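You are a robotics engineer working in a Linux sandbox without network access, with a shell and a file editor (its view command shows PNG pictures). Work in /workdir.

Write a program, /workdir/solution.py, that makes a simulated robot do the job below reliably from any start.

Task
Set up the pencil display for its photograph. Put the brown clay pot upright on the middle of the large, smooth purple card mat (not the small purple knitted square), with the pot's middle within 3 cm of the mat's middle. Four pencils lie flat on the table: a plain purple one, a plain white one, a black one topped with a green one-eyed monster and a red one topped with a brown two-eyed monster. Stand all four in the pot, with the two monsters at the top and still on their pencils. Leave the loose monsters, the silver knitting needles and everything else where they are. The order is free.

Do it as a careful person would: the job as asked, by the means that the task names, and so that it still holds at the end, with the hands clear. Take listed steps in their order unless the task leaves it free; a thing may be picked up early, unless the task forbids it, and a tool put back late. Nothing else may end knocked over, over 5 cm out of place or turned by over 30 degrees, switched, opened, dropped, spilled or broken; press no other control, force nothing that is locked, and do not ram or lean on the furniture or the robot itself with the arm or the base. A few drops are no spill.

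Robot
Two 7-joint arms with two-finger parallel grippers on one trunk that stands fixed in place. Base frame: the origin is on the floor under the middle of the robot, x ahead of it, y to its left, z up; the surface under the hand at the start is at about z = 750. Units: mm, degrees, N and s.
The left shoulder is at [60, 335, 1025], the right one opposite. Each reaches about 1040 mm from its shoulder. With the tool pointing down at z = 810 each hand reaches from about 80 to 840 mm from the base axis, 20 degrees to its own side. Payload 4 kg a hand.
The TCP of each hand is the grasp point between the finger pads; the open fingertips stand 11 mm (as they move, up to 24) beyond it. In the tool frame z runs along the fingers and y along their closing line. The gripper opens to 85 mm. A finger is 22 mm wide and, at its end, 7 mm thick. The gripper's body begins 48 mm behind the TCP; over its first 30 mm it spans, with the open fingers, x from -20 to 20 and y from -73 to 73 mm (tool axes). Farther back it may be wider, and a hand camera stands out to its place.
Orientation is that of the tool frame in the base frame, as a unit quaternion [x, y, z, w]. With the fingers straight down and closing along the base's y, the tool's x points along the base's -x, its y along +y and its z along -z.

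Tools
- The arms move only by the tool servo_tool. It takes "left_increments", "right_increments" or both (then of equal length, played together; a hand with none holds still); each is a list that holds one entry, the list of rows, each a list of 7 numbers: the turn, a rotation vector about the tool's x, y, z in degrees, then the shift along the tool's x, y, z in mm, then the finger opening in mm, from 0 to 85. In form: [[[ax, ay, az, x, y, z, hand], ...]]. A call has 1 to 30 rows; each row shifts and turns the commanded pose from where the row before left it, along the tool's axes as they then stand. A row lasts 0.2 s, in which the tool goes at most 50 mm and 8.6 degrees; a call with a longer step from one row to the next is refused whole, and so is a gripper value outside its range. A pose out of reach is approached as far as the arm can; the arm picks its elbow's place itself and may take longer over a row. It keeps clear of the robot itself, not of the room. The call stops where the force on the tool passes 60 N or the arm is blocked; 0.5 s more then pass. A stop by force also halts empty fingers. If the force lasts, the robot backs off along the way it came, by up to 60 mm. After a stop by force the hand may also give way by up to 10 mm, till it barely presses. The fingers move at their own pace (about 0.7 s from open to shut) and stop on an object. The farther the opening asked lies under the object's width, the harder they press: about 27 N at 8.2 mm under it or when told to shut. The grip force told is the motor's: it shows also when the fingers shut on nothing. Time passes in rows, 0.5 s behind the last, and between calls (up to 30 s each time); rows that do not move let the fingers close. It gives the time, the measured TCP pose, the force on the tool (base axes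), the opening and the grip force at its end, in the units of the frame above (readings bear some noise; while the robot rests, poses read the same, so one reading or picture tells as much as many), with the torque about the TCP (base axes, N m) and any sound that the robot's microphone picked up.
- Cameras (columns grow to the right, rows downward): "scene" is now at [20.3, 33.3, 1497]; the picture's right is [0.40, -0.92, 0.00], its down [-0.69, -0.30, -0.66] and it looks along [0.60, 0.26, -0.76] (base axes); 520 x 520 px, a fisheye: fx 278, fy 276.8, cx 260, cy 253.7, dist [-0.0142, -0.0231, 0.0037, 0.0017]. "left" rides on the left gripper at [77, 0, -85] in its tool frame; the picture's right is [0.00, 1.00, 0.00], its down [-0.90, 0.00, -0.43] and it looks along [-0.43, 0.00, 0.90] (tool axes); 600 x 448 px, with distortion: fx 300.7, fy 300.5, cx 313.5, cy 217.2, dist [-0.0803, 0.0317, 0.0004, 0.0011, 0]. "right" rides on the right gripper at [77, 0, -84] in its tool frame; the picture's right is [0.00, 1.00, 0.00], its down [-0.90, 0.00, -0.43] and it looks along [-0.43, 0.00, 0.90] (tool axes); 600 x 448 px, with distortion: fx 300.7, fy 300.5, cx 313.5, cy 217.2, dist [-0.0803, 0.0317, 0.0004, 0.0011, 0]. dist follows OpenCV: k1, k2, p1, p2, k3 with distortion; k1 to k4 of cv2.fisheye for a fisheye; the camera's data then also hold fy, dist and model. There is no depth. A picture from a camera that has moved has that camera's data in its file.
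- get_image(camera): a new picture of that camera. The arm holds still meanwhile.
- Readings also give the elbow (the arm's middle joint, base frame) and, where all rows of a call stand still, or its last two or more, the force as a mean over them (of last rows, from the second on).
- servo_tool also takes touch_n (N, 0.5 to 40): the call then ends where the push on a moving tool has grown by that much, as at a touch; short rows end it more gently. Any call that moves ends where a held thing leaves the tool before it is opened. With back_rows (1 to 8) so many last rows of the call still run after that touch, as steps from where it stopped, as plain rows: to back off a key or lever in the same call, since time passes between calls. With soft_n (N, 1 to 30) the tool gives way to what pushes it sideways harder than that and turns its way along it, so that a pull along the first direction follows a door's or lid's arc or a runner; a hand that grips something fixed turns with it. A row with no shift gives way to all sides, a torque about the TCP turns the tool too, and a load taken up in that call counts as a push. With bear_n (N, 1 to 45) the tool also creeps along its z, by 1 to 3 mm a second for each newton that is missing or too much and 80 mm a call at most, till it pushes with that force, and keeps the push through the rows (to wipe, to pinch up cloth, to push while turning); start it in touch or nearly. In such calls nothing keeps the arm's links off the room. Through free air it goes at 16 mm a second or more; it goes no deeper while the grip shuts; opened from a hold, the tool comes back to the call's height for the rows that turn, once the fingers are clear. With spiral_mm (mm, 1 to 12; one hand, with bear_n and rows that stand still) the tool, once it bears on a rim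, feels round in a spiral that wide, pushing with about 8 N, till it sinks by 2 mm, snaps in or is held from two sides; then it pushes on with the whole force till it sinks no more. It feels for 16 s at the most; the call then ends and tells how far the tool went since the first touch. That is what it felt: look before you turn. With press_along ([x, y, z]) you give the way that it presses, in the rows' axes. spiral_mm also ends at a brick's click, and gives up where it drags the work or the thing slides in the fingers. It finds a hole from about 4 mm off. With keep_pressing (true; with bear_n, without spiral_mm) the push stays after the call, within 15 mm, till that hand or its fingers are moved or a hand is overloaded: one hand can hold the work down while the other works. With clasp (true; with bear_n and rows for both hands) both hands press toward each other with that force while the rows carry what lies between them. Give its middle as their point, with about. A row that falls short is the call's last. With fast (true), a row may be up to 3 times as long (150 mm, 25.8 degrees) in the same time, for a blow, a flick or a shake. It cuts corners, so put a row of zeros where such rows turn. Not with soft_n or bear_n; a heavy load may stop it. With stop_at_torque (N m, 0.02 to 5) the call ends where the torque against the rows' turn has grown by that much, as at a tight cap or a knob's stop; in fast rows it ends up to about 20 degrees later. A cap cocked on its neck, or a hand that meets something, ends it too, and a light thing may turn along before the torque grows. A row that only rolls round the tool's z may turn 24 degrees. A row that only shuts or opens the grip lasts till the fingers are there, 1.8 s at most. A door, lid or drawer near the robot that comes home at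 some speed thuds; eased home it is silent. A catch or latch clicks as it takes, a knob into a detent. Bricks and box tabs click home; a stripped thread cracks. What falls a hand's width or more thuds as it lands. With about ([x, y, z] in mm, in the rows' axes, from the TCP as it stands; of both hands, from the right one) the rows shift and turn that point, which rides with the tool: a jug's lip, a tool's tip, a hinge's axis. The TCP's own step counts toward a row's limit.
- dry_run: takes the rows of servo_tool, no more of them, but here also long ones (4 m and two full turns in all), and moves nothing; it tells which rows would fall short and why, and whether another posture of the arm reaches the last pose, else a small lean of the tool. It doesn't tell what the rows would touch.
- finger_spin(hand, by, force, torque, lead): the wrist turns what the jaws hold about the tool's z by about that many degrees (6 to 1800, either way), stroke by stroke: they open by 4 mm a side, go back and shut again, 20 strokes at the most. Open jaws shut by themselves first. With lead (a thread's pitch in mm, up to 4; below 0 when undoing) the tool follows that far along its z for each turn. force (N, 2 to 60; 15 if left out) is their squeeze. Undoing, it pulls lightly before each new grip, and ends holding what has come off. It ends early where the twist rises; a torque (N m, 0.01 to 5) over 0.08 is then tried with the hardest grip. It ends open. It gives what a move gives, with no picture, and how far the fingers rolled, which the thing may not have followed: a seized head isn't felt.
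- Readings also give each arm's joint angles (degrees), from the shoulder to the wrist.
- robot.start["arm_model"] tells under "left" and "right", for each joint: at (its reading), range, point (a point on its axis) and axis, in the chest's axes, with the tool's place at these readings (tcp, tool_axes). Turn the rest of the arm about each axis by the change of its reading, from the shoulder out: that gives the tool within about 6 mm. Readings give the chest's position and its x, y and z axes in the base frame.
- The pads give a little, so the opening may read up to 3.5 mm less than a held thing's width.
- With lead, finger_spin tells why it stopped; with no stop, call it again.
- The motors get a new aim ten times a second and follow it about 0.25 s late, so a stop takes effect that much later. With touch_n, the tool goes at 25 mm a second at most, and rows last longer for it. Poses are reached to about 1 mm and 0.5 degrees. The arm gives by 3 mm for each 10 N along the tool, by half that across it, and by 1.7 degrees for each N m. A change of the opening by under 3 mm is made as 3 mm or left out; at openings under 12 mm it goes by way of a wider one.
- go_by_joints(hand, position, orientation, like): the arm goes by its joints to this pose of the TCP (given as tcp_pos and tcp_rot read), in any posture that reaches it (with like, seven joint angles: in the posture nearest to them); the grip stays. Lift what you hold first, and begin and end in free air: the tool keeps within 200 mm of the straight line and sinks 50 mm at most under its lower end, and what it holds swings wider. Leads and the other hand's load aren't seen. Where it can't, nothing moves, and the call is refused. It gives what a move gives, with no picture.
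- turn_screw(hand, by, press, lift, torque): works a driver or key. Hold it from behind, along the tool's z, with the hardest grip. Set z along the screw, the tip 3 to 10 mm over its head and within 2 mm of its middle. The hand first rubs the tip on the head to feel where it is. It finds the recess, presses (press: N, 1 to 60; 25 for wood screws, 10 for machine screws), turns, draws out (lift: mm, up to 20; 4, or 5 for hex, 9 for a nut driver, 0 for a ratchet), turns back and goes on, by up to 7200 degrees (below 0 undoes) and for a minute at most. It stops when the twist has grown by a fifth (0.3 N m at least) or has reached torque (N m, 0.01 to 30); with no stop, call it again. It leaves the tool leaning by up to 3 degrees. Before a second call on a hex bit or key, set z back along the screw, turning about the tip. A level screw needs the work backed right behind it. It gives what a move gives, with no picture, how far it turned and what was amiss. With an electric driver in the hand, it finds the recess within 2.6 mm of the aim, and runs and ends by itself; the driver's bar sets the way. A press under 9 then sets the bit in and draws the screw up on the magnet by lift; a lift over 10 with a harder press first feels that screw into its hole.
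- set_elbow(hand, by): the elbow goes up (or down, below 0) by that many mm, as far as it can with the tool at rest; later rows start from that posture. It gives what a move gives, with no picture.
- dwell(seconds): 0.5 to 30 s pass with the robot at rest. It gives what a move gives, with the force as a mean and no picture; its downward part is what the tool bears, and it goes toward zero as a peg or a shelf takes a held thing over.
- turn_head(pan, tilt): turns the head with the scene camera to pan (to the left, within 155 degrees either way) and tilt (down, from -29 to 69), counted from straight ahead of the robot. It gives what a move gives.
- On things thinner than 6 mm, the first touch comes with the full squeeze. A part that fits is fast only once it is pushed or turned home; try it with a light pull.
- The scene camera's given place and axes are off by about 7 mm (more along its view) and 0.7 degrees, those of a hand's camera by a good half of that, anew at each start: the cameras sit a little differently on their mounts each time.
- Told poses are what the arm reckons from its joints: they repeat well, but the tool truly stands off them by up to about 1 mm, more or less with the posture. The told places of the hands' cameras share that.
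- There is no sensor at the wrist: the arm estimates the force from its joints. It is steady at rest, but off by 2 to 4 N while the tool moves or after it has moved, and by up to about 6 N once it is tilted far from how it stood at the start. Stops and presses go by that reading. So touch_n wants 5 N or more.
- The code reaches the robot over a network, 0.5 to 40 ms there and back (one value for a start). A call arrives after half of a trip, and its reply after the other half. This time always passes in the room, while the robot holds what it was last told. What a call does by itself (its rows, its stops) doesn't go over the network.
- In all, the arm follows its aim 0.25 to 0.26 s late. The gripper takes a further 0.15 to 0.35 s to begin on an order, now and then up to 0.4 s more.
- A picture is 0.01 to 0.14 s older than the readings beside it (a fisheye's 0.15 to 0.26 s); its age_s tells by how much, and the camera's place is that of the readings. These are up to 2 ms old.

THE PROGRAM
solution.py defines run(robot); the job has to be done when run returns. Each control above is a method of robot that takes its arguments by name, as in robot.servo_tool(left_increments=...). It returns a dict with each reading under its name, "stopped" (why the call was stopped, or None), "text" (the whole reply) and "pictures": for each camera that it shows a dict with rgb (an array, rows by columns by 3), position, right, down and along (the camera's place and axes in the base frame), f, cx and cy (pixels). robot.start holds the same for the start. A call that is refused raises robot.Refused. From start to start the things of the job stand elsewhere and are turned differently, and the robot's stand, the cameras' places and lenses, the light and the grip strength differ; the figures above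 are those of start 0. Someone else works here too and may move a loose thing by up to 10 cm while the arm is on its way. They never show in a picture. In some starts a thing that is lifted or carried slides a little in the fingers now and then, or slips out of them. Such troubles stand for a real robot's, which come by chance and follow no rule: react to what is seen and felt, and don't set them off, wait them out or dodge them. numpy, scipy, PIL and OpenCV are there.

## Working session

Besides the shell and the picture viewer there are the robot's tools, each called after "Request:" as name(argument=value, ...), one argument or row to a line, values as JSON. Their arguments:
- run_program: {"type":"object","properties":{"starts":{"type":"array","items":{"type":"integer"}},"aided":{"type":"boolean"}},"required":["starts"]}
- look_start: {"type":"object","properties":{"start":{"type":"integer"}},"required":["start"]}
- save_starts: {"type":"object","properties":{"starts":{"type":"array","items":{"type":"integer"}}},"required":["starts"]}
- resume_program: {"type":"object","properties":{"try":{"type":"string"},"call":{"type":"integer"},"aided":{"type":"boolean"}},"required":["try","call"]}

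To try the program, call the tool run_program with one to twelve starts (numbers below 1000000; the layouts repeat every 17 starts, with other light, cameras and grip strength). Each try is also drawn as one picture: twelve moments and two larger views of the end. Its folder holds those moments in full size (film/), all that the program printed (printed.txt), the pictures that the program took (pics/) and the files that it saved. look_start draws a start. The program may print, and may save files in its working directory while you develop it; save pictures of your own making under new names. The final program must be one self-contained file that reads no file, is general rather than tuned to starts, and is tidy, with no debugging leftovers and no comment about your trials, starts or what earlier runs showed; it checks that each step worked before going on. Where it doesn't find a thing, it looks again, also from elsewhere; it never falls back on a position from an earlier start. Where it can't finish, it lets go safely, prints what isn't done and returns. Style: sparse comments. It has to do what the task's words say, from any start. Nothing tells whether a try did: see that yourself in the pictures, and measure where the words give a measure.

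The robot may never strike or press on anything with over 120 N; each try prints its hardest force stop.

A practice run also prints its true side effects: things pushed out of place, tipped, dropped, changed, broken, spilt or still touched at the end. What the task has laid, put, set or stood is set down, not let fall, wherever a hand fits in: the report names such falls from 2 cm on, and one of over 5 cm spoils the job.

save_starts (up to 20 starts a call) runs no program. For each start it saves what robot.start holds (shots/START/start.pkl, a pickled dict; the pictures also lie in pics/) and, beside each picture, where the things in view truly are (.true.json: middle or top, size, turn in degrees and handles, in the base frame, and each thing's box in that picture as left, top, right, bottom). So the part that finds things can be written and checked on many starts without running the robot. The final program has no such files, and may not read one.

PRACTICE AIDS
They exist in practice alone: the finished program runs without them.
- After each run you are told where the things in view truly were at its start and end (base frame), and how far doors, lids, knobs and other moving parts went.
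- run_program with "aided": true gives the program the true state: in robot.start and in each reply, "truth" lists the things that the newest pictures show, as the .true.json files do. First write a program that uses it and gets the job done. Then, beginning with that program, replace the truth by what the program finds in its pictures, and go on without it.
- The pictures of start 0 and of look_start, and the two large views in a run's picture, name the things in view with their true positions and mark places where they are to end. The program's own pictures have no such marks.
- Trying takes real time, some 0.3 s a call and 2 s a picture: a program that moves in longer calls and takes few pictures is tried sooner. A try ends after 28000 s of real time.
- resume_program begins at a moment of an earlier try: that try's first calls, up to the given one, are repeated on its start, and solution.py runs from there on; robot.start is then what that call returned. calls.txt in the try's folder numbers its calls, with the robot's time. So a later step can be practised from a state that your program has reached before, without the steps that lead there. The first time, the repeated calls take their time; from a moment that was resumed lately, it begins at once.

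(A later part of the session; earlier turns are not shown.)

```bash
cd /workdir && cat src/d_find.py
```

```text
POT_HEIGHT, POT_WIDTH, POT_FLOOR, POT_MOUTH = 65.0, 65.0, 5.0, 23.0
POT_RINGS = ((1, 28.5), (25, 32.0), (64, 31.5))
POT_BOXES = np.array([[[-28, 0, 0], [28, 14, 66]], [[-14, 0, 0], [14, 28, 66]]])
MAT_SIZE = (160.0, 290.0)
MONSTER, MONSTER_RADIUS = 32.0, 25.0
RELEASE = 26.0
NEAR_EDGE = 220.0


@dataclass(frozen=True)
class Pencil:
    """Lengths count from the point; a lying pencil rises toward its monster."""
    colour: str
    cone: float
    shaft: float
    grip: float
    hand: str
    azimuth: float
    monster: str = ""
    rise: float = 0.0

    @property
    def lying_masks(self):
        return {"white": [["cool", "pale"]], "purple": [["purple"], ["lilac"]]}.get(self.colour, [[self.colour]])

    @property
    def held_masks(self):
        return [["white"], ["ivory"], ["pale"], ["shade"]] if self.colour == "white" else [[self.colour]]


PENCILS = (Pencil("white", 11, 160, 100, "right", 10), Pencil("purple", 11, 150, 95, "left", 10),
           Pencil("black", 18, 96, 88, "left", -65, "green", 8), Pencil("red", 18, 121, 104, "right", 80, "brown", 6))


def ring(radius, height, count=24):
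    return radius * bearing(np.arange(count) * 360 / count) + height * UP


def table_grid(middle, span, step):
    steps = np.arange(-span, span + 1, step)
    return at_height(middle, TABLE) + grid(steps, steps, [0])


def find_mat(view):
    """The mat's middle, if the view shows a purple rectangle of its size."""
    points = table_grid(view.eye + [200, 0, 0], 500, 3)
    side = round(len(points) ** 0.5)
    purple = ndimage.binary_opening((view.sample("mat", points) > 0.5).reshape(side, side), iterations=2)
    labels, count = ndimage.label(ndimage.binary_closing(purple, iterations=4))
    for label in range(1, count + 1):
        patch = points[labels.ravel() == label, :2].astype(np.float32)
        middle, size, _ = cv2.minAreaRect(patch)
        if (np.abs(np.sort(size) - MAT_SIZE) < 22).all() and len(patch) * 9 > 0.5 * np.prod(MAT_SIZE):
            return at_height(middle, TABLE)
    return None


def pot_outline(view, foot):
    """Points on the outline of a pot standing there, from its foot, and their outward directions."""
    body = np.vstack([ring(radius, height, 48) for height, radius in POT_RINGS])
    points = body[cv2.convexHull(view.project(foot + body), returnPoints=False)[:, 0]]
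    rays, spokes = unit(foot + points - view.eye), points - points.mean(0)
    return points, unit(spokes - rays * (spokes * rays).sum(1, keepdims=True))


def clay_share(view, feet):
    body = np.vstack([ring(24, 60, 8), ring(12, 35, 4), ring(20, 45, 6)])
    return view.sample("clay", feet[:, None] + body).mean(1)


def fit_pot(view, foot, sink=0):
    """The foot of the upright pot whose outline fits best near here, up to sink higher or lower, or None."""
    def contrast(feet, points, outward):
        inside, outside = feet[:, None] + points - outward, feet[:, None] + points + outward
        seen = view.sample("seen", outside)
        edge = seen * (view.sample("pot", inside) - view.sample("pot", outside))
        return edge.sum(1) / np.maximum(seen.sum(1), 24)

    for reach, stage in ((4.0, [(30, 3), (30, 3), (sink, 5)]), (2.0, [(4, 0.5), (4, 0.5), (min(sink, 5), 1)])):
        points, outward = pot_outline(view, foot)
        foot, score = search(lambda feet: contrast(feet, points, reach * outward), foot, stage)
    fit_pot.last = (round(float(score), 2), round(float(clay_share(view, foot[None])[0]), 2)) #DBG
    return foot if score > 0.36 and clay_share(view, foot[None])[0] > 0.5 else None


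def find_pot(view, middle, span):
    spots = table_grid(middle, span, 8)
    fill = clay_share(view, spots)
    for _ in range(3):
        spot = spots[np.argmax(fill)]
        fill[np.linalg.norm(spots - spot, axis=1) < 60] = -1
        foot = fit_pot(view, spot)
        if foot is not None:
            return foot
    return None


def cross_bearings(sightings):
    """The place on the table that agrees best with (view, place) pairs; bearings count more than ranges."""
    rays = [unit((place - view.eye)[:2]) for view, place in sightings]
    weights = [np.eye(2) - 0.9 * np.outer(ray, ray) for ray in rays]
    total = sum(weight @ place[:2] for weight, (_, place) in zip(weights, sightings))
    return at_height(np.linalg.solve(sum(weights), total), TABLE)


def ridge(view, masks, points, axes):
    """How clearly a pencil-wide stripe runs through the points, from -1 to 1, in all masks of any group."""
    across = unit(np.cross(axes, points - view.eye))
    flank = np.maximum(5.5, 3.5 + np.linalg.norm(points - view.eye, axis=-1, keepdims=True) / 150)

    def stripe(mask):
        far, left, right, beyond = (view.sample(mask, points + side * across) for side in (-flank, -1.8, 1.8, flank))
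        return (left + right) / 2 - np.maximum(far, beyond)

    return np.clip(np.max([np.min([stripe(mask) for mask in group], 0) for group in masks], 0), -1, 1)


def monster_share(view, pencil, tips, axes):
    """How much monster shows round the pencils' tops."""
    spots = np.vstack([np.zeros(3), 13 * view.axes[:2], -13 * view.axes[:2]])
    return view.sample(pencil.monster, (tips + (pencil.shaft + MONSTER) * axes)[:, None] + spots).mean(1)


def pencil_fit(view, pencil, masks, tips, axes, begin=0):
    """For each guess: a score to climb, the stripe's mean clearness and how much of the shaft is seen."""
    along = np.linspace(max(begin, pencil.cone) + 1, pencil.shaft - 1, 22)
    beyond = [pencil.cone - 4, -6] if pencil.monster else [*pencil.shaft + np.array([3, 8, 14]), 0, -6]
    beyond = [place for place in beyond if place > begin or not begin]
    points = tips[:, None] + np.r_[along, beyond][:, None] * axes[:, None]
    seen = view.sample("seen", points)
    stripe = ridge(view, masks, points, axes[:, None]) * seen
    stripe, extra, seen = stripe[:, :22].sum(1), np.maximum(stripe[:, 22:], 0).sum(1), seen[:, :22].sum(1)
    score = (stripe - 0.25 * seen - extra) / 22
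    if pencil.monster:
        score = score + 0.3 * monster_share(view, pencil, tips, axes)
    return score, stripe / np.maximum(seen, 1), seen / 22


def point_darkness(view, tip, axis):
    """How clearly a thin dark point shows at this end of a pencil."""
    across = unit(np.cross(axis, tip - view.eye))
    patch = tip + np.arange(0, 7.0)[:, None, None] * axis + np.arange(-5, 5.1, 0.5)[:, None] * across
    light = view.sample("light", patch)
    return (np.minimum(light[:, :-12], light[:, 12:]) - light[:, 6:-6]).mean(0).max()


def fit_lying(view, pencil, point, heading, at, slide, least=0.42):
    """The best pencil lying near this point, which is about `at` from its tip: (score, tip, axis), or None."""
    masks, rise = pencil.lying_masks, np.radians(pencil.rise)

    def lines(trials):
        axes = bearing(heading + trials[:, 2]) * np.cos(rise) + np.sin(rise) * UP
        tips = point + trials[:, [1]] * bearing(heading + 90) - (at + trials[:, [0]]) * axes
        tips[:, 2] = TABLE + 3.8 - 18 * rise
        return tips, axes

    best, score = search(lambda trials: pencil_fit(view, pencil, masks, *lines(trials))[0], np.zeros(3),
                         [(slide, 6), (8, 2), (6, 2)], [(min(slide, 6), 1), (2, 0.5), (2, 0.5)])
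    tips, axes = lines(best[None])
    _, clear, seen = pencil_fit(view, pencil, masks, tips, axes)
    fit_lying.last.append((round(float(score),2), round(float(clear[0]),2), round(float(seen[0]),2))) #DBG
    topped = not pencil.monster or monster_share(view, pencil, tips, axes)[0] > 0.3
    return (score, tips[0], axes[0]) if clear[0] > least and seen[0] > 0.4 and topped else None


fit_lying.last = [] #DBG


def find_lying(view, pencil, spots):
    """Tip and axis of the pencil if it lies across any of these spots of the table, or None."""
    masks = pencil.lying_masks
    spots = spots + (3.8 + pencil.rise * 0.7) * UP
    spots = spots[view.sample("seen", spots) * view.sample(pencil.colour, spots) > 0.3]
    if not len(spots):
        return None
    spots = spots[np.argsort(-ridge(view, masks, spots[:, None], bearing(np.arange(0, 180, 45))).max(1))[:500]]
    headings = np.arange(0, 180, 4)
    axes = bearing(headings)[:, None]
    points = spots[:, None, None] + np.linspace(-35, 35, 8)[:, None] * axes
    strength = (ridge(view, masks, points, axes) * view.sample("seen", points)).mean(-1)
    found = []
    for _ in range(3):
        spot, way = np.unravel_index(np.argmax(strength), strength.shape)
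        if strength[spot, way] < 0.25:
            break
        strength[np.linalg.norm(spots - spots[spot], axis=1) < 70] = -1
        for flip in (0, 180):
            fit = fit_lying(view, pencil, spots[spot], headings[way] + flip, pencil.shaft / 2, 66)
            if fit:
                found.append((fit[0] + (0 if pencil.monster else point_darkness(view, *fit[1:]) / 2), *fit[1:]))
    best = max(found, key=lambda fit: fit[0], default=[0])
    find_lying.last = best[0] #DBG
    return best[1:] if best[0] > 0.3 else None


def find_held(view, pencil, tcp, frame, known):
    """Tip and axis, in the tool frame, of the pencil between the pads, or None; known is how it was last."""
    pinch = known[0] - known[1] * known[0][0] / known[1][0]
    pinch[2] = np.clip(pinch[2], 8, 22)
    reach = (pinch - known[0]) @ known[1]

    def lines(trials):
        axes = Rotation.from_rotvec(trials[:, [0]] * [0, 1, 0], degrees=True).apply(known[1])
        return pinch + trials[:, [1]] * np.cross(axes, [0, 1, 0]) - (reach + trials[:, [2]]) * axes, axes

    def fit(trials):
        tips, axes = lines(trials)
        return pencil_fit(view, pencil, pencil.held_masks, tcp + tips @ frame.T, axes @ frame.T)

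    def score(trials):
        return fit(trials)[0] - np.abs(trials) @ [3e-4, 2e-3, 1e-3] - 0.1 * (trials[:, 2] != 0)

    best, _ = search(score, np.zeros(3), [(99, 3), (24, 3), (72, 12)], [(3, 1), (3, 1), (12, 4)],
                     [(1, 0.5), (1, 0.5), (4, 1)])
    _, clear, seen = fit(best[None])
    find_held.last = (best, round(float(score(best[None])[0]), 2), round(float(clear[0]), 2), round(float(seen[0]), 2)) #DBG
    tips, axes = lines(best[None])
    topped = pencil.monster and monster_share(view, pencil, tcp + tips @ frame.T, axes @ frame.T)[0] > 0.5
    return (tips[0], axes[0]) if clear[0] > (0.2 if topped else 0.5) and seen[0] > 0.2 else None


def find_standing(views, pencil, pot, known):
    """Tip and axis of the pencil if it stands in the pot, or None; known is its axis as it was last."""
    def lines(trials):
        feet, mouths = (pot + np.c_[trials[:, i:i + 2], np.full(len(trials), height)]
                        for i, height in ((0, POT_FLOOR), (2, POT_HEIGHT)))
        axes = unit(mouths - feet)
        return feet + trials[:, [4]] * axes, axes

    def fit(trials):
        return np.array([pencil_fit(view, pencil, [[pencil.colour]], *lines(trials), begin=72) for view in views])

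    def score(trials):
        inside = np.maximum(np.hypot(*trials[:, :2].T), np.hypot(*trials[:, 2:4].T)) < POT_MOUTH
        scores = np.full(len(trials), -9.0)
        if inside.any():
            scores[inside] = fit(trials[inside])[:, 0].mean(0) - 3e-3 * np.abs(trials[inside, 4]) \
                + 0.15 * (lines(trials[inside])[1] @ known - 1)
        return scores

    best, quality = search(score, np.zeros(5), [(20, 5)] * 2 + [(21, 3)] * 2 + [(0, 1)],
                           [(3, 1.5)] * 2 + [(2, 1)] * 2 + [(12, 4)])
    tips, axes = lines(best[None])
    clear = fit(best[None])[:, 1, 0]
    share = np.array([monster_share(view, pencil, tips, axes)[0] if pencil.monster else 0 for view in views])
    find_standing.last = (best, round(float(quality), 2), (clear * 100).round(), (share * 100).round()) #DBG
    stands = share.max() > 0.6 and quality > 0.35 if pencil.monster else clear.max() > 0.4
    return (tips[0], axes[0]) if stands else None
```

```bash
cd /workdir && cat src/e_plan.py
```

```text
@dataclass
class Grasp:
    hand: str
    position: np.ndarray
    frame: np.ndarray
    opening: float

    def backed(self, by):
        """The pose on the way in, so far before the grasp."""
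        return self.position + by * unit(UP - self.frame[:, 2]), self.frame


def shortfall(room, wanted):
    return np.maximum(0, wanted - room)


def pencil_balls(pencil, tips, axes):
    """Centres and radii of balls that make up the pencil."""
    along = np.r_[np.arange(0, pencil.shaft + 1, 6.0), [pencil.shaft + MONSTER] * bool(pencil.monster)]
    radii = np.where(along > pencil.shaft + 1, MONSTER_RADIUS, 4.0)
    return tips[..., None, :] + along[:, None] * axes[..., None, :], radii


def display_balls(pot, standing):
    """Balls that make up the pot, if given, and the pencils in it."""
    parts = [pencil_balls(pencil, *line) for pencil, line in standing.items()]
    if pot is not None:
        parts += [(pot + ring(28, height, 16), np.full(16, 5.0)) for height in (25, 45, 61)]
    centres, radii = zip((np.zeros((1, 3)), np.zeros(1)), *parts)
    return np.vstack(centres), np.concatenate(radii)


def hand_room(positions, frames, opening, balls, wall):
    """For each pose, the hand's distance to the balls and to the backdrop."""
    corners = positions[:, None] + hand_corners(opening) @ frames.transpose(0, 2, 1)
    gaps = hand_gap(balls[0], positions[:, None], frames, opening) - balls[1]
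    return np.minimum(gaps.min(1), wall - corners[..., 0].max(1))


def approach_room(positions, frames, opening, balls, wall, stages):
    """The least room that the hand has on its way in to each grasp."""
    back = unit(UP - frames[:, :, 2])
    return np.min([hand_room(positions + by * back, frames, opening, balls, wall) for by in stages], 0)


def clutter(view, points):
    """Share of the points that the view does not show against bare table."""
    seen = view.sample("seen", points)
    return (seen * (1 - view.sample("bare", points)) + 0.15 * (1 - seen)).mean(-1)


def holding_frames(held_axis, axes, forwards):
    """Tool frames that give the held pencil these axes, with the fingers pointing about forwards."""
    normal = np.cross(held_axis, [0, 1, 0]) * np.sign(held_axis[0])
    normals = unit(forwards - axes * (forwards * axes).sum(-1, keepdims=True))
    in_tool = np.array([held_axis, np.cross(normal, held_axis), normal])
    return np.stack([axes, np.cross(normals, axes), normals], -1) @ in_tool


def cheapest(costs, limit, build):
    """The cheapest choice under the limit for which build gives a plan."""
    for i in np.argsort(costs)[:120]:
        plan = costs[i] < limit and build(i)
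        if plan:
            log('   plan cost %.1f' % costs[i], 'best %.1f' % costs.min()) #DBG
            return plan
    return None


def plan_pot_grasp(rig, view, pot, goal, standing):
    """A grasp round the pot's belly, from the side, that also serves at the goal."""
    choices = grid([1, -1], [20, 0, 40, -20, 60], [40, 52, 64])
    side, heading, lean = choices.T
    frames = np.array([tool_frame(-s * h, slope) for s, h, slope in choices])
    positions = pot + 33 * UP - 4 * frames[:, :, 2]
    fingers = grid([-12, 12], [-62, -52, -42, 42, 52, 62], [-25, -8, 12])
    room = approach_room(positions, frames, OPEN, display_balls(None, standing), rig.wall, (0, 30, 70))
    costs = np.abs(heading - 20) / 20 + (lean - 40) / 8 - side * (pot[1] + goal[1]) / 200 + shortfall(room, 10) \
        + 20 * clutter(view, positions[:, None] + fingers @ frames.transpose(0, 2, 1))

    def build(i):
        grasp = Grasp(HANDS[int(side[i] < 0)], positions[i], frames[i], OPEN)
        poses = [grasp.backed(150), grasp.backed(0), (grasp.position + goal - pot + 30 * UP, grasp.frame)]
        return rig.arms[grasp.hand].postures(poses) and grasp

    return cheapest(costs, 25, build)


def plan_pencil_grasp(rig, view, pencil, line, balls, retry):
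    """A fingertip grasp on a lying pencil, from straight above where that can be reached."""
    tip, axis = line
    shifts = [0, -5, -12, -25] if pencil.monster else [0, -10, 10, -20, 22, -35, 35]
    choices = grid([1, -1], shifts, [30, 18], [0, 180], [0, 15, -15, 30, -30, 45, -45], [0, 12, -12])
    choices = choices[(choices[:, 5] == 0) | (choices[:, 2] < 20)]
    side, shift, opening, flip, pitch, roll = choices.T
    frames = turn("ZYX", np.c_[azimuth(axis) + flip, pitch + 180, roll]) @ turn("z", 180)
    spots = tip + (pencil.grip + shift)[:, None] * axis
    spots[:, 2] = TABLE + 3.8
    pinch = np.c_[7 * np.clip(-4 * frames[:, 2, 0], -1, 1), np.zeros(len(choices)), np.full(len(choices), 20.2)]
    positions = spots - (frames @ pinch[..., None])[..., 0]

    own = pencil_balls(pencil, tip, axis)
    room = approach_room(positions, frames, 30, balls, rig.wall, (0, 40, 90))
    if pencil.monster:
        room = np.minimum(room, 10 + hand_room(positions, frames, 30, (own[0][-1:], own[1][-1:]), 1e4))
    corners = positions[:, None] + hand_corners(30) @ frames.transpose(0, 2, 1)
    behind = hand_corners(30)[:, 2] < -40
    prints = grid([-12, -4] + [4, 12] * (not pencil.monster), [-1.0, -0.75, -0.5, 0.5, 0.75, 1.0], [0])
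    prints = spots[:, None] + (prints * np.c_[np.ones(len(choices)), opening / 2 + 10, opening][:, None]) \
        @ turn("z", azimuth(axis)).T - 3 * UP
    wanted_shift = -10 * (retry % 3) * (pencil.grip > 90)
    costs = 3.0 * (side != SIDE[pencil.hand]) + np.abs(shift - wanted_shift) / 8 + 1.5 * (opening < 30) \
        + 4.0 * (flip > 0) + np.abs(pitch) / 6 + np.abs(roll) / 1.5 + shortfall(room, 8) \
        + 25 * clutter(view, prints) + shortfall(corners[:, behind, 2].min(1) - TABLE, 20)
    shoulders = np.where(side[:, None] > 0, SHOULDER, SHOULDER * [1, -1, 1])
    reach = np.linalg.norm(positions - 300 * frames[:, :, 2] - shoulders, axis=1)

    def build(i):
        grasp = Grasp(HANDS[int(side[i] < 0)], positions[i], frames[i], opening[i])
        return rig.arms[grasp.hand].postures([grasp.backed(125), grasp.backed(0)]) and grasp

    return cheapest(costs + 100 * (reach > 760), 40, build)


@dataclass
class Insertion:
    """The tool frame, the tip's way from before the pot down to its floor, and the hand's shifts after it."""
    frame: np.ndarray
    way: np.ndarray
    aside: np.ndarray
    back: np.ndarray

    def pose(self, held, stage):
        return self.way[stage] - self.frame @ held[0], self.frame


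def plan_insertion(rig, hand, pencil, held, pot, standing, retry):
    """The pencil goes in leaning nearly as it will rest, if possible away from the fingers.

    All pencils pass the pot's axis on the same side, so that none comes to lie across another.
    """
    choices = grid(np.r_[-50:51:10, 70:291:20], [5, 8], np.arange(-10, 71, 10), [27, 23], [1, 4, 8, 13])
    swing, offset, heading, lean, lift = choices.T
    toward, forwards = bearing(pencil.azimuth + swing), bearing(-SIDE[hand] * heading)
    axes = unit(UP + np.tan(np.radians(lean))[:, None] * toward)
    frames = holding_frames(held[1], axes, forwards)
    corner = pot + POT_FLOOR * UP - 15 * toward + offset[:, None] * np.cross(UP, toward)
    over, floor = corner + 23 * toward + 80 * UP, corner + lift[:, None] * UP
    ways = np.stack([over - 115 * forwards + 25 * UP, over + 20 * UP, over, corner + 55 * axes, floor], 1)
    sideways = (toward * frames[:, :, 1]).sum(1)
    asides = 10 * sideways[:, None] * frames[:, :, 1]
    backs = unit(np.maximum(-frames[:, :, 2], [-1, -1, 0.1]))

    costs = np.abs(wrap(swing)) / 20 + (offset - 5) / 5 + np.abs(heading - 20) / 30 + (27 - lean) / 4 + (lift - 1) * 0.6
    costs = costs + 4 * bool(pencil.monster) * (1 - (toward * forwards).sum(1)) + 2 * retry * (costs < 0.8)
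    centres, radii = display_balls(None, standing)
    crowding = np.zeros((3, len(choices)))
    carried = [(ways[:, 0] + ways[:, 1]) / 2, ways[:, 1], ways[:, 3], floor]
    leaving = [floor, floor + asides, floor + asides + 30 * backs]
    for tips, opening in [(tips, 8) for tips in carried] + [(tips, RELEASE) for tips in leaving]:
        positions = tips - frames @ held[0]
        corners = positions[:, None] + hand_corners(opening) @ frames.transpose(0, 2, 1)
        floors = TABLE + np.interp(np.linalg.norm((corners - pot)[..., :2], axis=-1), [100, 200], [10, 45])
        room = np.min([hand_room(positions, frames, opening, display_balls(pot, {}), rig.wall),
                       hand_room(positions, frames, opening, (centres, radii - 3), rig.wall),
                       (corners[..., 2] - floors).min(1)], 0)
        crowding[0] = np.maximum(crowding[0], shortfall(room, 8) / 2 + shortfall(room, 4))
    for tips in carried:
        mine, sizes = pencil_balls(pencil, tips, axes)
        for spots, size in zip(mine.swapaxes(0, 1), sizes):
            gaps = cdist(spots, centres) - size - radii
            bulky = (size + radii > 10) | (spots[:, 2:] > pot[2] + POT_HEIGHT + 25)
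            crowding[1] = np.maximum(crowding[1], shortfall(gaps.min(1), 1) / 5)
            crowding[2] = np.maximum(crowding[2], shortfall(np.where(bulky, gaps, 99).min(1), 6) / 3)
        costs = costs + shortfall(rig.wall - (mine[..., 0] + sizes).max(1), 5) / 4

    def build(i):
        plan = Insertion(frames[i], ways[i], asides[i], backs[i])
        log('   insertion', choices[i], crowding[:, i]) #DBG
        return rig.arms[hand].postures([plan.pose(held, stage) for stage in (0, 2, 4)]) and plan

    return cheapest(costs + crowding.sum(0) + 99 * (crowding.sum(0) > 5.5 + retry), 10.5 + 2 * retry, build)


def plan_lay_down(rig, views, hand, pencil, held):
    """A pose that lays the held pencil on a bare part of the table, within easy reach."""
    choices = grid(np.arange(380, 621, 20), np.arange(-200, 201, 20), np.arange(0, 360, 30))
    spots, axes = np.c_[choices[:, :2], np.full(len(choices), TABLE)], bearing(choices[:, 2])
    patch = grid(np.arange(-130, 101, 12), [-45, -30, -15, 0, 15, 30, 45])
    points = spots[:, None] + patch[:, [0]] * axes[:, None] + patch[:, [1]] * np.cross(UP, axes)[:, None]
    free = np.max([view.sample("bare", points) * view.sample("seen", points) for view in views], 0).mean(1)
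    costs = 200 * (1 - free) + np.linalg.norm(spots[:, :2] - [500, 60 * SIDE[hand]], axis=1) / 100 \
        + shortfall(points[..., 0].min(1), NEAR_EDGE + 60)
    slope = np.degrees(np.arctan(held[1][2] / held[1][0])) + np.sign(held[1][0]) * pencil.rise
    level = np.radians(np.clip(slope, -45, 45))
    frames = holding_frames(np.sign(held[1][0]) * np.array([np.cos(level), 0, np.sin(level)]), axes, -UP)

    def build(i):
        grasp = Grasp(hand, spots[i] + 28 * UP, frames[i], 30)
        return rig.arms[hand].postures([(grasp.position + 130 * UP, frames[i]), grasp.backed(0)]) and grasp

    return cheapest(costs, 1e3, build)
```

```bash
cd /workdir && cat src/f_job.py
```

```text
OVERVIEWS = ((400, 0), (620, 0), (850, 0), (420, 220), (420, -220), (650, 220), (650, -220), (850, 150), (850, -150))


class Job:
    def __init__(self, robot):
        self.rig = Rig(robot)
        self.gauge, self.mount, self.aim = {hand: [] for hand in HANDS}, {}, dict.fromkeys(HANDS, np.zeros(3))
        for hand in HANDS:
            self.calibrate(hand, robot.start["pictures"][hand])
        self.overviews, self.table_views, self.decoys = {}, [], []
        self.mat = self.pot = self.pot_view = self.carried = self.held = None
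        self.standing, self.released = {}, {}
        self.tries = dict.fromkeys(PENCILS, 0)
        self.inspected = self.just_placed = False

    def calibrate(self, hand, picture):
        self.gauge[hand].append(View(picture, *self.rig.pose(hand), OPEN))
        self.mount[hand] = mount_error(self.gauge[hand]), colour_cast(self.gauge[hand])

    def look(self, hand):
        rig = self.rig
        picture = rig.call("get_image", camera=hand)["pictures"][hand]
        if len(self.gauge[hand]) < 3 and rig.width(hand) > OPEN - 1:
            self.calibrate(hand, picture)
        view = View(picture, *rig.pose(hand), rig.width(hand), *self.mount[hand], self.aim[hand])
        view.hide(*rig.pose(OTHER[hand]), hand_boxes(rig.width(OTHER[hand])))
        return view

    def overview(self, spot, hand):
        """A picture from high above this spot of the table."""
        hand = hand if spot[1] == 0 else HANDS[spot[1] < 0]
        eye = np.array([min(spot[0], 620), spot[1] + 40 * SIDE[hand] * (spot[1] == 0), TABLE + 390])
        frame = tool_frame(0, 12 + np.degrees(np.arctan2(spot[0] - eye[0], 390)))
        self.rig.travel(hand, (eye - frame @ CAMERA, frame))
        self.overviews[spot] = self.look(hand)
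        return self.overviews[spot]

    def survey(self, name, find, hand):
        """What find sees in the stored overviews or else in new ones, with the view that showed it."""
        for spot in OVERVIEWS:
            try:
                view = self.overviews.get(spot) or self.overview(spot, hand)
            except Trouble:
                continue
            found = find(view)
            if found is not None:
                return found, view
        self.overviews.clear()
        self.decoys.clear()
        raise Trouble(f"the {name} is nowhere to be seen")

    def take_post(self, hand, side=48):
        """Brings the camera low beside the mat, where it sees the pot against the backdrop."""
        frame = tool_frame(-SIDE[hand] * (side + 8), 60, camera_up=False)
        eye = at_height(self.mat, TABLE + 175) - 360 * bearing(-SIDE[hand] * side)
        self.rig.travel(hand, (eye - frame @ CAMERA, frame))

    def watch(self, hand, side=48):
        self.take_post(hand, side)
        return self.look(hand)

    def locate_mat(self):
        self.rig.park("left")
        self.table_views = [self.overview(spot, "right") for spot in OVERVIEWS[:3]]
        self.mat, _ = self.survey("mat", find_mat, "right")
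        self.rig.wall, self.rig.middle = self.mat[0] + MAT_SIZE[0] / 2 + 15, self.mat[1]

    def locate_pot(self):
        self.pot, self.pot_view = self.survey("pot", lambda view: find_pot(view, view.eye + [100, 0, 0], 420), "right")

    def lose_pot(self):
        self.pot, self.inspected, self.just_placed = None, False, False
        self.overviews.clear()

    def pot_is_placed(self):
        return self.pot is not None and np.linalg.norm(self.pot - self.mat) < (23 if self.released else 12)

    def see_pot(self, hand, span):
        """Where this hand's camera shows the pot; if pencils hide it, where it was."""
        self.pot_view = self.look(hand)
        pot = find_pot(self.pot_view, self.pot, span)
        return self.pot if pot is None and self.standing else pot

    def reach_pot(self):
        """Brings the open fingers round the pot, looking at every stage."""
        rig = self.rig
        for _ in range(6):
            grasp = plan_pot_grasp(rig, self.pot_view, self.pot, self.mat, self.standing)
            if not grasp:
                break
            rig.grip(grasp.hand, OPEN)
            goal = grasp.position + self.mat - self.pot, grasp.frame
            rig.travel(grasp.hand, grasp.backed(150), grasp.backed(0), goal)
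            for by in (150, 75, 35, 0):
                stopped = by < 150 and rig.glide(grasp.hand, *grasp.backed(by), pace=12, touch_n=10)
                pot = self.see_pot(grasp.hand, 140)
                if stopped or pot is None or np.linalg.norm(pot - self.pot) > (12 if by == 150 else 5):
                    break
                grasp.position, self.pot = grasp.position + pot - self.pot, pot
            else:
                return grasp
            rig.glide(grasp.hand, *grasp.backed(150))
            self.pot = self.see_pot(grasp.hand, 200)
            if self.pot is None:
                break
        self.lose_pot()
        raise Trouble("the pot is not where it can be grasped")

    def place_pot(self):
        rig = self.rig
        grasp = self.reach_pot()
        hand, hang = grasp.hand, self.pot - grasp.position
        self.inspected, rig.tall = False, None
        try:
            rig.grip(hand, 0)
            target = self.pot + 25 * UP
            for _ in range(30):
                if abs(rig.width(hand) - POT_WIDTH) > 8:
                    raise Trouble("the pot is not in the fingers")
                if rig.glide(hand, target - hang, grasp.frame, pace=12):
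                    raise Trouble("carrying the pot was stopped")
                here = rig.pose(hand)[0] + hang
                foot = fit_pot(self.look(hand), here, 30)
                log('   carry', foot, foot is not None and foot - here, rig.width(hand)) #DBG
                if foot is not None and np.linalg.norm(foot - here) > 8:
                    hang, here = hang + foot - here, foot
                left = np.linalg.norm((self.mat - here)[:2])
                if left < 3:
                    break
                target = at_height(here + (self.mat - here) * min(1, 70 / left) * (here[2] > TABLE + 16), TABLE + 25)
        finally:
            if abs(rig.width(hand) - POT_WIDTH) < 8:
                rig.lower(hand, TABLE - 10 - hang[2])
            rig.grip(hand, OPEN)
            grasp.position = rig.pose(hand)[0]
            rig.glide(hand, *grasp.backed(60), pace=12)
            rig.glide(hand, *grasp.backed(150))
            self.pot = at_height(grasp.position + hang, TABLE)
            self.pot, self.just_placed = self.see_pot(hand, 160), not self.standing
            if self.pot is None:
                self.lose_pot()

    def sight_pot(self):
        """Looks at the pot from both sides; gives the views and (hand, view, foot) where it shows."""
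        views = [self.look(hand) for hand in HANDS]
        feet = [find_pot(view, self.pot, 140) for view in views]
        return views, [(hand, view, foot) for hand, view, foot in zip(HANDS, views, feet) if foot is not None]

    def inspect(self):
        """Finds the pot, the mat and the pencils that stand in the pot, from both sides."""
        rig = self.rig
        rig.tall = self.pot[:2]
        for hand in sorted(HANDS, key=lambda h: -rig.pose(h)[0][0]):
            rig.grip(hand, OPEN)
            self.take_post(hand)
        views, sightings = self.sight_pot()
        if not sightings:
            self.lose_pot()
            raise Trouble("the pot is not seen upright on the mat")
        pot = cross_bearings([sighting[1:] for sighting in sightings])
        log('   pot', pot - self.pot, [s[2] - self.pot for s in sightings]) #DBG
        if self.just_placed and np.linalg.norm(pot - self.pot) < 8:
            for hand, view, foot in sightings:
                self.aim[hand] = self.aim[hand] + aim_error(view, foot + 33 * UP, self.pot + 33 * UP)
            log('   aim', np.degrees(list(self.aim.values()))) #DBG
            pot = self.pot
        self.pot, self.pot_view, self.just_placed = pot, views[0], False
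        mats = [(view, mat) for view, mat in zip(views, map(find_mat, views)) if mat is not None]
        if len(mats) == 2 and np.linalg.norm(cross_bearings(mats) - self.mat) > 10:
            self.mat = cross_bearings(mats)
        self.standing = {}
        for side in (None, 15, 30):
            if side:
                views.append(self.watch(HANDS[side > 20], side))
            for pencil in self.released.keys() - self.standing.keys():
                line = find_standing(views, pencil, self.pot, self.released[pencil])
                log('   standing?', pencil.colour, find_standing.last) #DBG
                if line:
                    self.standing[pencil] = line
            if len(self.standing) == len(self.released):
                break
        if len(self.standing) < len(self.released):
            self.overviews.clear()
        self.released, self.inspected = {pencil: axis for pencil, (_, axis) in self.standing.items()}, True

    def reach_pencil(self, pencil):
        """Brings the open fingertips down to the table round a lying pencil, looking at every stage."""
        rig = self.rig

        def find(view, middle=None, span=420):
            spots = table_grid(view.eye + [100, 0, 0] if middle is None else middle, span, 3)
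            spots = spots[(spots[:, 0] > NEAR_EDGE) & (spots[:, 0] < rig.wall)]
            for decoy in self.decoys if middle is None else ():
                spots = spots[np.linalg.norm((spots - decoy)[:, :2], axis=1) > 80]
            return find_lying(view, pencil, spots)

        line, view = self.survey(f"{pencil.colour} pencil", find, pencil.hand)
        balls, planned = display_balls(self.pot, self.standing), None
        for _ in range(8):
            grasp = plan_pencil_grasp(rig, view, pencil, line, balls, self.tries[pencil] - 1)
            if not grasp:
                raise Trouble(f"the {pencil.colour} pencil cannot be grasped where it lies")
            hand = grasp.hand
            rig.grip(hand, grasp.opening)
            rig.travel(hand, grasp.backed(125), grasp.backed(0))
            if planned and planned.hand == hand and np.linalg.norm(planned.position - grasp.position) < 25 \
                    and angle_between(planned.frame, grasp.frame) < 10:
                line = self.descend(grasp, pencil, line)
                if line:
                    self.decoys.clear()
                    return grasp, line
                rig.glide(hand, *grasp.backed(125))
            planned, view = grasp, self.look(hand)
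            line = find(view, grasp.position, 220)
            if line is None:
                self.decoys.append(grasp.position)
                break
        self.overviews.clear()
        raise Trouble(f"the {pencil.colour} pencil is no longer where it was")

    def descend(self, grasp, pencil, line):
        """The pencil's line once the fingertips touch the table, or None if it is not between them."""
        rig, hand = self.rig, grasp.hand
        for by in (55, 16, 0):
            if by:
                stopped = rig.glide(hand, *grasp.backed(by), pace=15, touch_n=8)
            else:
                rig.glide(hand, grasp.position + 7 * UP, grasp.frame, pace=5, touch_n=8)
                rig.lower(hand, grasp.position[2] - 7)
                stopped = rig.pose(hand)[0][2] > grasp.position[2] + (7 if pencil.monster else 3.5)
                log('   touch', rig.pose(hand)[0] - grasp.position) #DBG
                rig.shift(hand, 0.7 * UP)
            view, spot = self.look(hand), line[0] + pencil.grip * line[1]
            fit = fit_lying(view, pencil, spot, azimuth(line[1]), pencil.grip, 0, least=0.28)
            # From close by, a monster can hide most of its pencil.
            if not fit and pencil.monster and by < 20 and monster_share(view, pencil, line[0][None], line[1])[0] > 0.9:
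                fit = (0, *line)
            log('   descend', by, fit_lying.last[-1], fit and fit[1] + pencil.grip * fit[2] - spot) #DBG
            if stopped or not fit:
                return None
            aside = (fit[1] + pencil.grip * fit[2] - spot) @ grasp.frame[:, 1]
            if abs(aside) > 5 or abs(wrap(azimuth(fit[2]) - azimuth(line[1]))) > 5:
                return None
            grasp.position, line = grasp.position + aside * grasp.frame[:, 1] * (by > 0), fit[1:]
        return line

    def hold(self, hand, pencil, held):
        ends = np.array([0, pencil.shaft + 2 * MONSTER * bool(pencil.monster)])
        self.rig.load[hand] = held[0] + ends[:, None] * held[1]

    def let_go(self, hand, opening):
        self.rig.grip(hand, opening)
        self.rig.load[hand] = np.zeros((0, 3))

    def holds_pencil(self, hand):
        return self.rig.opening[hand] == 0 and 3.5 < self.rig.width(hand) < 10

    def move_pencil(self, pencil):
        """Picks the pencil up and stands it in the pot."""
        rig = self.rig
        grasp, (tip, axis) = self.reach_pencil(pencil)
        hand = grasp.hand
        rig.grip(hand, 0)
        position, frame = rig.pose(hand)
        self.carried = hand, pencil
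        self.held = (tip - position) @ frame * [1, 0, 1], unit(axis @ frame * [1, 0, 1])
        log('   held', self.held, rig.width(hand)) #DBG
        if not self.holds_pencil(hand):
            self.let_go(hand, grasp.opening)
        self.hold(hand, pencil, self.held)
        rig.glide(hand, *grasp.backed(110 if pencil.monster else 145), pace=15)
        if not self.holds_pencil(hand):
            raise Trouble(f"the {pencil.colour} pencil is not in the fingers")
        self.stand(hand, pencil)

    def see_held(self, hand, pencil):
        """Measures the held pencil with the other hand's camera; tells whether it or the pot has shifted."""
        if not self.holds_pencil(hand):
            raise Trouble(f"the {pencil.colour} pencil left the fingers")
        for side in (48, 28, 62):
            try:
                view = self.watch(OTHER[hand], side)
            except Trouble:
                continue
            pot = find_pot(view, self.pot, 140)
            view.hide(self.pot, np.eye(3), POT_BOXES)
            held = find_held(view, pencil, *self.rig.pose(hand), self.held)
            log('   see_held', find_held.last) #DBG
            if held:
                break
        else:
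            raise Trouble(f"the {pencil.colour} pencil is not seen in the fingers")
        before, self.held = self.held, held
        self.hold(hand, pencil, held)
        drift = np.zeros(3) if pot is None else pot - self.pot
        log('   drift', drift) #DBG
        if np.linalg.norm(drift) > 12:
            self.pot, self.inspected = pot, False
            self.standing = {other: (tip + drift, axis) for other, (tip, axis) in self.standing.items()}
            return True
        return held[1] @ before[1] < np.cos(np.radians(6)) or np.linalg.norm(held[0] - before[0]) > 16

    def stand(self, hand, pencil):
        rig, jams = self.rig, 0
        for _ in range(6):
            retry = jams + (self.tries[pencil] > 2)
            plan = plan_insertion(rig, hand, pencil, self.held, self.pot, self.standing, retry)
            if not plan:
                raise Trouble(f"the {pencil.colour} pencil sits badly in the fingers")
            rig.travel(hand, *[plan.pose(self.held, stage) for stage in (0, 2, 4)])
            if self.see_held(hand, pencil):
                continue
            self.inspected = False
            try:
                for stage, pace, check in ((1, 20, True), (2, 10, False), (3, 8, True), (4, 5, False)):
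                    goal = plan.pose(self.held, stage)
                    touched = rig.glide(hand, *goal, pace, touch_n=6) and self.holds_pencil(hand) \
                        and rig.glide(hand, *goal, 3, touch_n=5)
                    short = np.linalg.norm(rig.pose(hand)[0] - goal[0])
                    jams += short > 15
                    if short > 15 or check and self.see_held(hand, pencil):
                        break
                else:
                    if touched:
                        rig.shift(hand, 2 * UP)
                    self.let_go(hand, RELEASE)
                    rig.shift(hand, plan.aside, pace=5)
                    return
            finally:
                self.withdraw(hand, pencil, plan)
        raise Trouble(f"the {pencil.colour} pencil does not go into the pot")

    def withdraw(self, hand, pencil, plan):
        """Leaves the pot, drawing the pencil out first if it is still held."""
        rig = self.rig
        position, frame = rig.pose(hand)
        if self.holds_pencil(hand):
            tip, axis = position + frame @ self.held[0], frame @ self.held[1]
            if axis[2] > 0.7 and tip[2] < TABLE + POT_HEIGHT:
                rig.shift(hand, axis * (TABLE + POT_HEIGHT + 6 - tip[2]) / axis[2], pace=8)
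            rise = shortfall((rig.pose(hand)[0] + frame @ self.held[0])[2], TABLE + POT_HEIGHT + 40)
            rig.shift(hand, rise * UP, pace=12)
        if self.holds_pencil(hand):
            rig.shift(hand, plan.way[0] - plan.way[1], pace=15)
        else:
            self.released[pencil] = frame @ self.held[1]
            self.let_go(hand, RELEASE)
            rig.shift(hand, 40 * plan.back, pace=8)
            rig.shift(hand, 90 * plan.back + 20 * UP)

    def lay_down(self, hand, pencil):
        rig = self.rig
        place = plan_lay_down(rig, self.table_views, hand, pencil, self.held)
        if not place:
            raise Trouble("there is no place to lay the pencil")
        rig.travel(hand, (place.position + 130 * UP, place.frame), place.backed(0))
        rig.glide(hand, place.position + 50 * UP, pace=10, touch_n=6)
        rig.lower(hand, TABLE + 10)
        rig.shift(hand, 1.5 * UP)
        self.let_go(hand, place.opening)
        rig.glide(hand, *place.backed(125), pace=15)

    def empty_hand(self, hand, pencil):
        if self.holds_pencil(hand):
            self.lay_down(hand, pencil)
        self.let_go(hand, OPEN)
        self.carried = None
        if pencil not in self.released:
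            self.overviews.clear()

    def step(self):
        """Does the next thing that is needed; false once there is none."""
        if self.carried:
            self.empty_hand(*self.carried)
        elif self.mat is None:
            self.locate_mat()
        elif self.pot is None:
            self.locate_pot()
        elif not self.inspected and (self.released or self.pot_is_placed()):
            self.inspect()
        elif not self.pot_is_placed():
            self.place_pot()
        else:
            waiting = [pencil for pencil in PENCILS if pencil not in self.standing and self.tries[pencil] < 6]
            if not waiting:
                return False
            self.tries[waiting[0]] += 1
            self.move_pencil(waiting[0])
        return True

    def finish(self):
        with suppress(Trouble, self.rig.robot.Refused):
            if self.carried:
                self.empty_hand(*self.carried)
            for hand in HANDS:
                self.rig.park(hand)
        undone = [f"the {pencil.colour} pencil is not in the pot" for pencil in PENCILS if pencil not in self.standing]
        if self.mat is None or not self.pot_is_placed():
            undone.insert(0, "the pot is not on the middle of the mat")
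        print("Not done: " + "; ".join(undone) if undone else "The display is set up.")


def run(robot):
    job, troubles = Job(robot), 0
    try:
        for _ in range(90):
            try:
                if troubles > 14 or not job.step():
                    break
            except (Trouble, robot.Refused) as trouble:
                troubles += 1
                print(f"Looking again: {trouble}")
                log('TROUBLE', trouble) #DBG
    finally:
        job.finish()
```

```bash
cd /workdir && cat lk.py; cat sm.py; cat endv.py; cat build.sh; ls runs/028_start6; cat runs/028_start6/*.txt | head -0; ls runs/028_start6/pics | wc -l
```

```text
# lk.py RUN COLS n1 n2 ... : montage of looks -> /tmp/a.png   (n+mask adds a mask tile)
from tl import *
run=sys.argv[1]; tiles=[]
for a in sys.argv[3:]:
    r=run
    if ':' in a: r,a=a.split(':')
    n,*ms=a.split('+'); f=glob.glob(f'runs/{r}/{int(n):03d}_*.pkl')[0]; v=W(f)
    im=v.picture['rgb'].copy(); cv2.putText(im,f[5:],(5,15),0,0.5,(255,0,0),1); tiles.append(im)
    for m in ms: tiles.append(np.repeat(np.clip(v.masks()[m]*170,0,255)[...,None],3,2))
show(tiles,int(sys.argv[2]))
# sm.py NNN : compact summary of a batch
import sys,glob,re,numpy as np
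for d in sorted(glob.glob(f'runs/{sys.argv[1]}_*'),key=lambda d:int(d.split('start')[1])):
    L=open(d+'/log.txt').read().splitlines(); out=[]; last={}; hist={}
    for i,l in enumerate(L):
        if l.startswith('  look'):
            for k,x,y,z,t in re.findall(r'(\w+)\((-?\d+),(-?\d+),(-?\d+)\)/(\d+)',l):
                p=np.array([x,y,z],float); q=last.get(k)
                if q is not None and 'place_pot' not in l and max(p[2],q[0][2])<(790 if k=='pot' else 780) and np.linalg.norm(p-q[0])>12: out.append(f'{i}:MOVE {k} {q[0].astype(int)}>{p.astype(int)}')
                last[k]=(p,int(t))
        elif l.startswith('TROUBLE'): out.append(f'{i}:'+l[12:60])
        elif 'INJECT' in l: out.append(f'{i}:'+l[3:].split('[')[0])
        elif 'REFUSED' in l: out.append(f'{i}:REFUSED')
        elif 'stopped:' in l and 'force on the tool changed' not in l: out.append(f'{i}:'+l[12:80])
        elif 'helderr' in l and l.endswith('True'): out.append(f'{i}:slip '+l.split()[1]+' '+l.split('held ')[1])
        elif l.startswith('> lay_down'): out.append(f'{i}:lay')
    pot=last.get('pot')
    print(d[5:],L[-1][:8],*[f'{k[0]}{k[-1]}:{np.degrees(np.arctan2(*(v[0]-pot[0])[1::-1])):.0f}/{v[1]}/z{v[0][2]:.0f}' for k,v in last.items() if k!='pot'],'|',' | '.join(out)[:900])
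# endv.py NNN : crops of the last left and right pictures of each try -> /tmp/a.png
import sys,glob,cv2,numpy as np
from PIL import Image
tiles=[]
for d in sorted([d for a in sys.argv[1:] for d in glob.glob(f'runs/{a}*')],key=lambda d:int(d.split('start')[1])):
    for h in('left','right'):
        f=sorted(glob.glob(f'{d}/pics/*_{h}.*g'))[-1]
        im=np.array(Image.open(f).convert('RGB'))[::-1,::-1]
        im=cv2.resize(im[135:345,(130 if h=="left" else 235):][:,:200],None,fx=1.25,fy=1.25,interpolation=cv2.INTER_CUBIC); cv2.putText(im,d[5:]+' '+h[0],(3,14),0,0.45,(255,0,0),1); tiles.append(im)
while len(tiles)%6: tiles.append(tiles[0]*0)
Image.fromarray(np.vstack([np.hstack(tiles[i:i+6]) for i in range(0,len(tiles),6)])).save('/tmp/a.png')
#!/bin/bash
# build.sh dev | final | fault "WHICH" "STAGES" SALT
cd /workdir
if [ "$1" = final ]; then cat src/[a-f]_*.py | grep -v '#DBG$' | python -c "import sys,re; print(re.sub(r'\n{4,}','\n\n\n',sys.stdin.read()),end='')" > solution.py
else cat src/[a-f]_*.py src/z_dbg.py > solution.py; fi
if [ "$1" = fault ]; then echo "WHICH='$2'.split(); STAGES='$3'.split(); SALT=${4:-0}" >> solution.py; cat src/z_fault.py >> solution.py; fi
python -m py_compile solution.py && wc -l solution.py
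001_overview_right.pkl
002_overview_right.pkl
003_overview_right.pkl
004_see_pot_right.pkl
005_see_pot_right.pkl
006_see_pot_right.pkl
007_see_pot_right.pkl
008_place_pot_right.pkl
009_place_pot_right.pkl
010_place_pot_right.pkl
011_place_pot_right.pkl
012_place_pot_right.pkl
013_see_pot_right.pkl
014_sight_pot_left.pkl
015_sight_pot_right.pkl
016_reach_pencil_right.pkl
017_descend_right.pkl
018_descend_right.pkl
019_descend_right.pkl
020_overview_right.pkl
021_reach_pencil_right.pkl
022_descend_right.pkl
023_descend_right.pkl
024_descend_right.pkl
025_overview_right.pkl
026_reach_pencil_right.pkl
027_descend_right.pkl
028_descend_right.pkl
029_descend_right.pkl
030_see_held_left.pkl
031_see_held_left.pkl
032_see_held_left.pkl
033_sight_pot_left.pkl
034_sight_pot_right.pkl
035_reach_pencil_left.pkl
036_descend_left.pkl
037_descend_left.pkl
038_descend_left.pkl
039_overview_left.pkl
040_overview_left.pkl
041_overview_left.pkl
042_reach_pencil_left.pkl
043_descend_left.pkl
044_descend_left.pkl
045_descend_left.pkl
046_see_held_right.pkl
047_see_held_right.pkl
048_see_held_right.pkl
049_sight_pot_left.pkl
050_sight_pot_right.pkl
051_reach_pencil_left.pkl
052_descend_left.pkl
053_descend_left.pkl
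054_descend_left.pkl
055_see_held_right.pkl
056_see_held_right.pkl
057_see_held_right.pkl
058_sight_pot_left.pkl
059_sight_pot_right.pkl
060_reach_pencil_right.pkl
061_descend_right.pkl
062_descend_right.pkl
063_descend_right.pkl
064_see_held_left.pkl
065_see_held_left.pkl
066_see_held_left.pkl
067_sight_pot_left.pkl
068_sight_pot_right.pkl
calls.txt
film
film.png
log.txt
pics
printed.txt
solution.py
142
```

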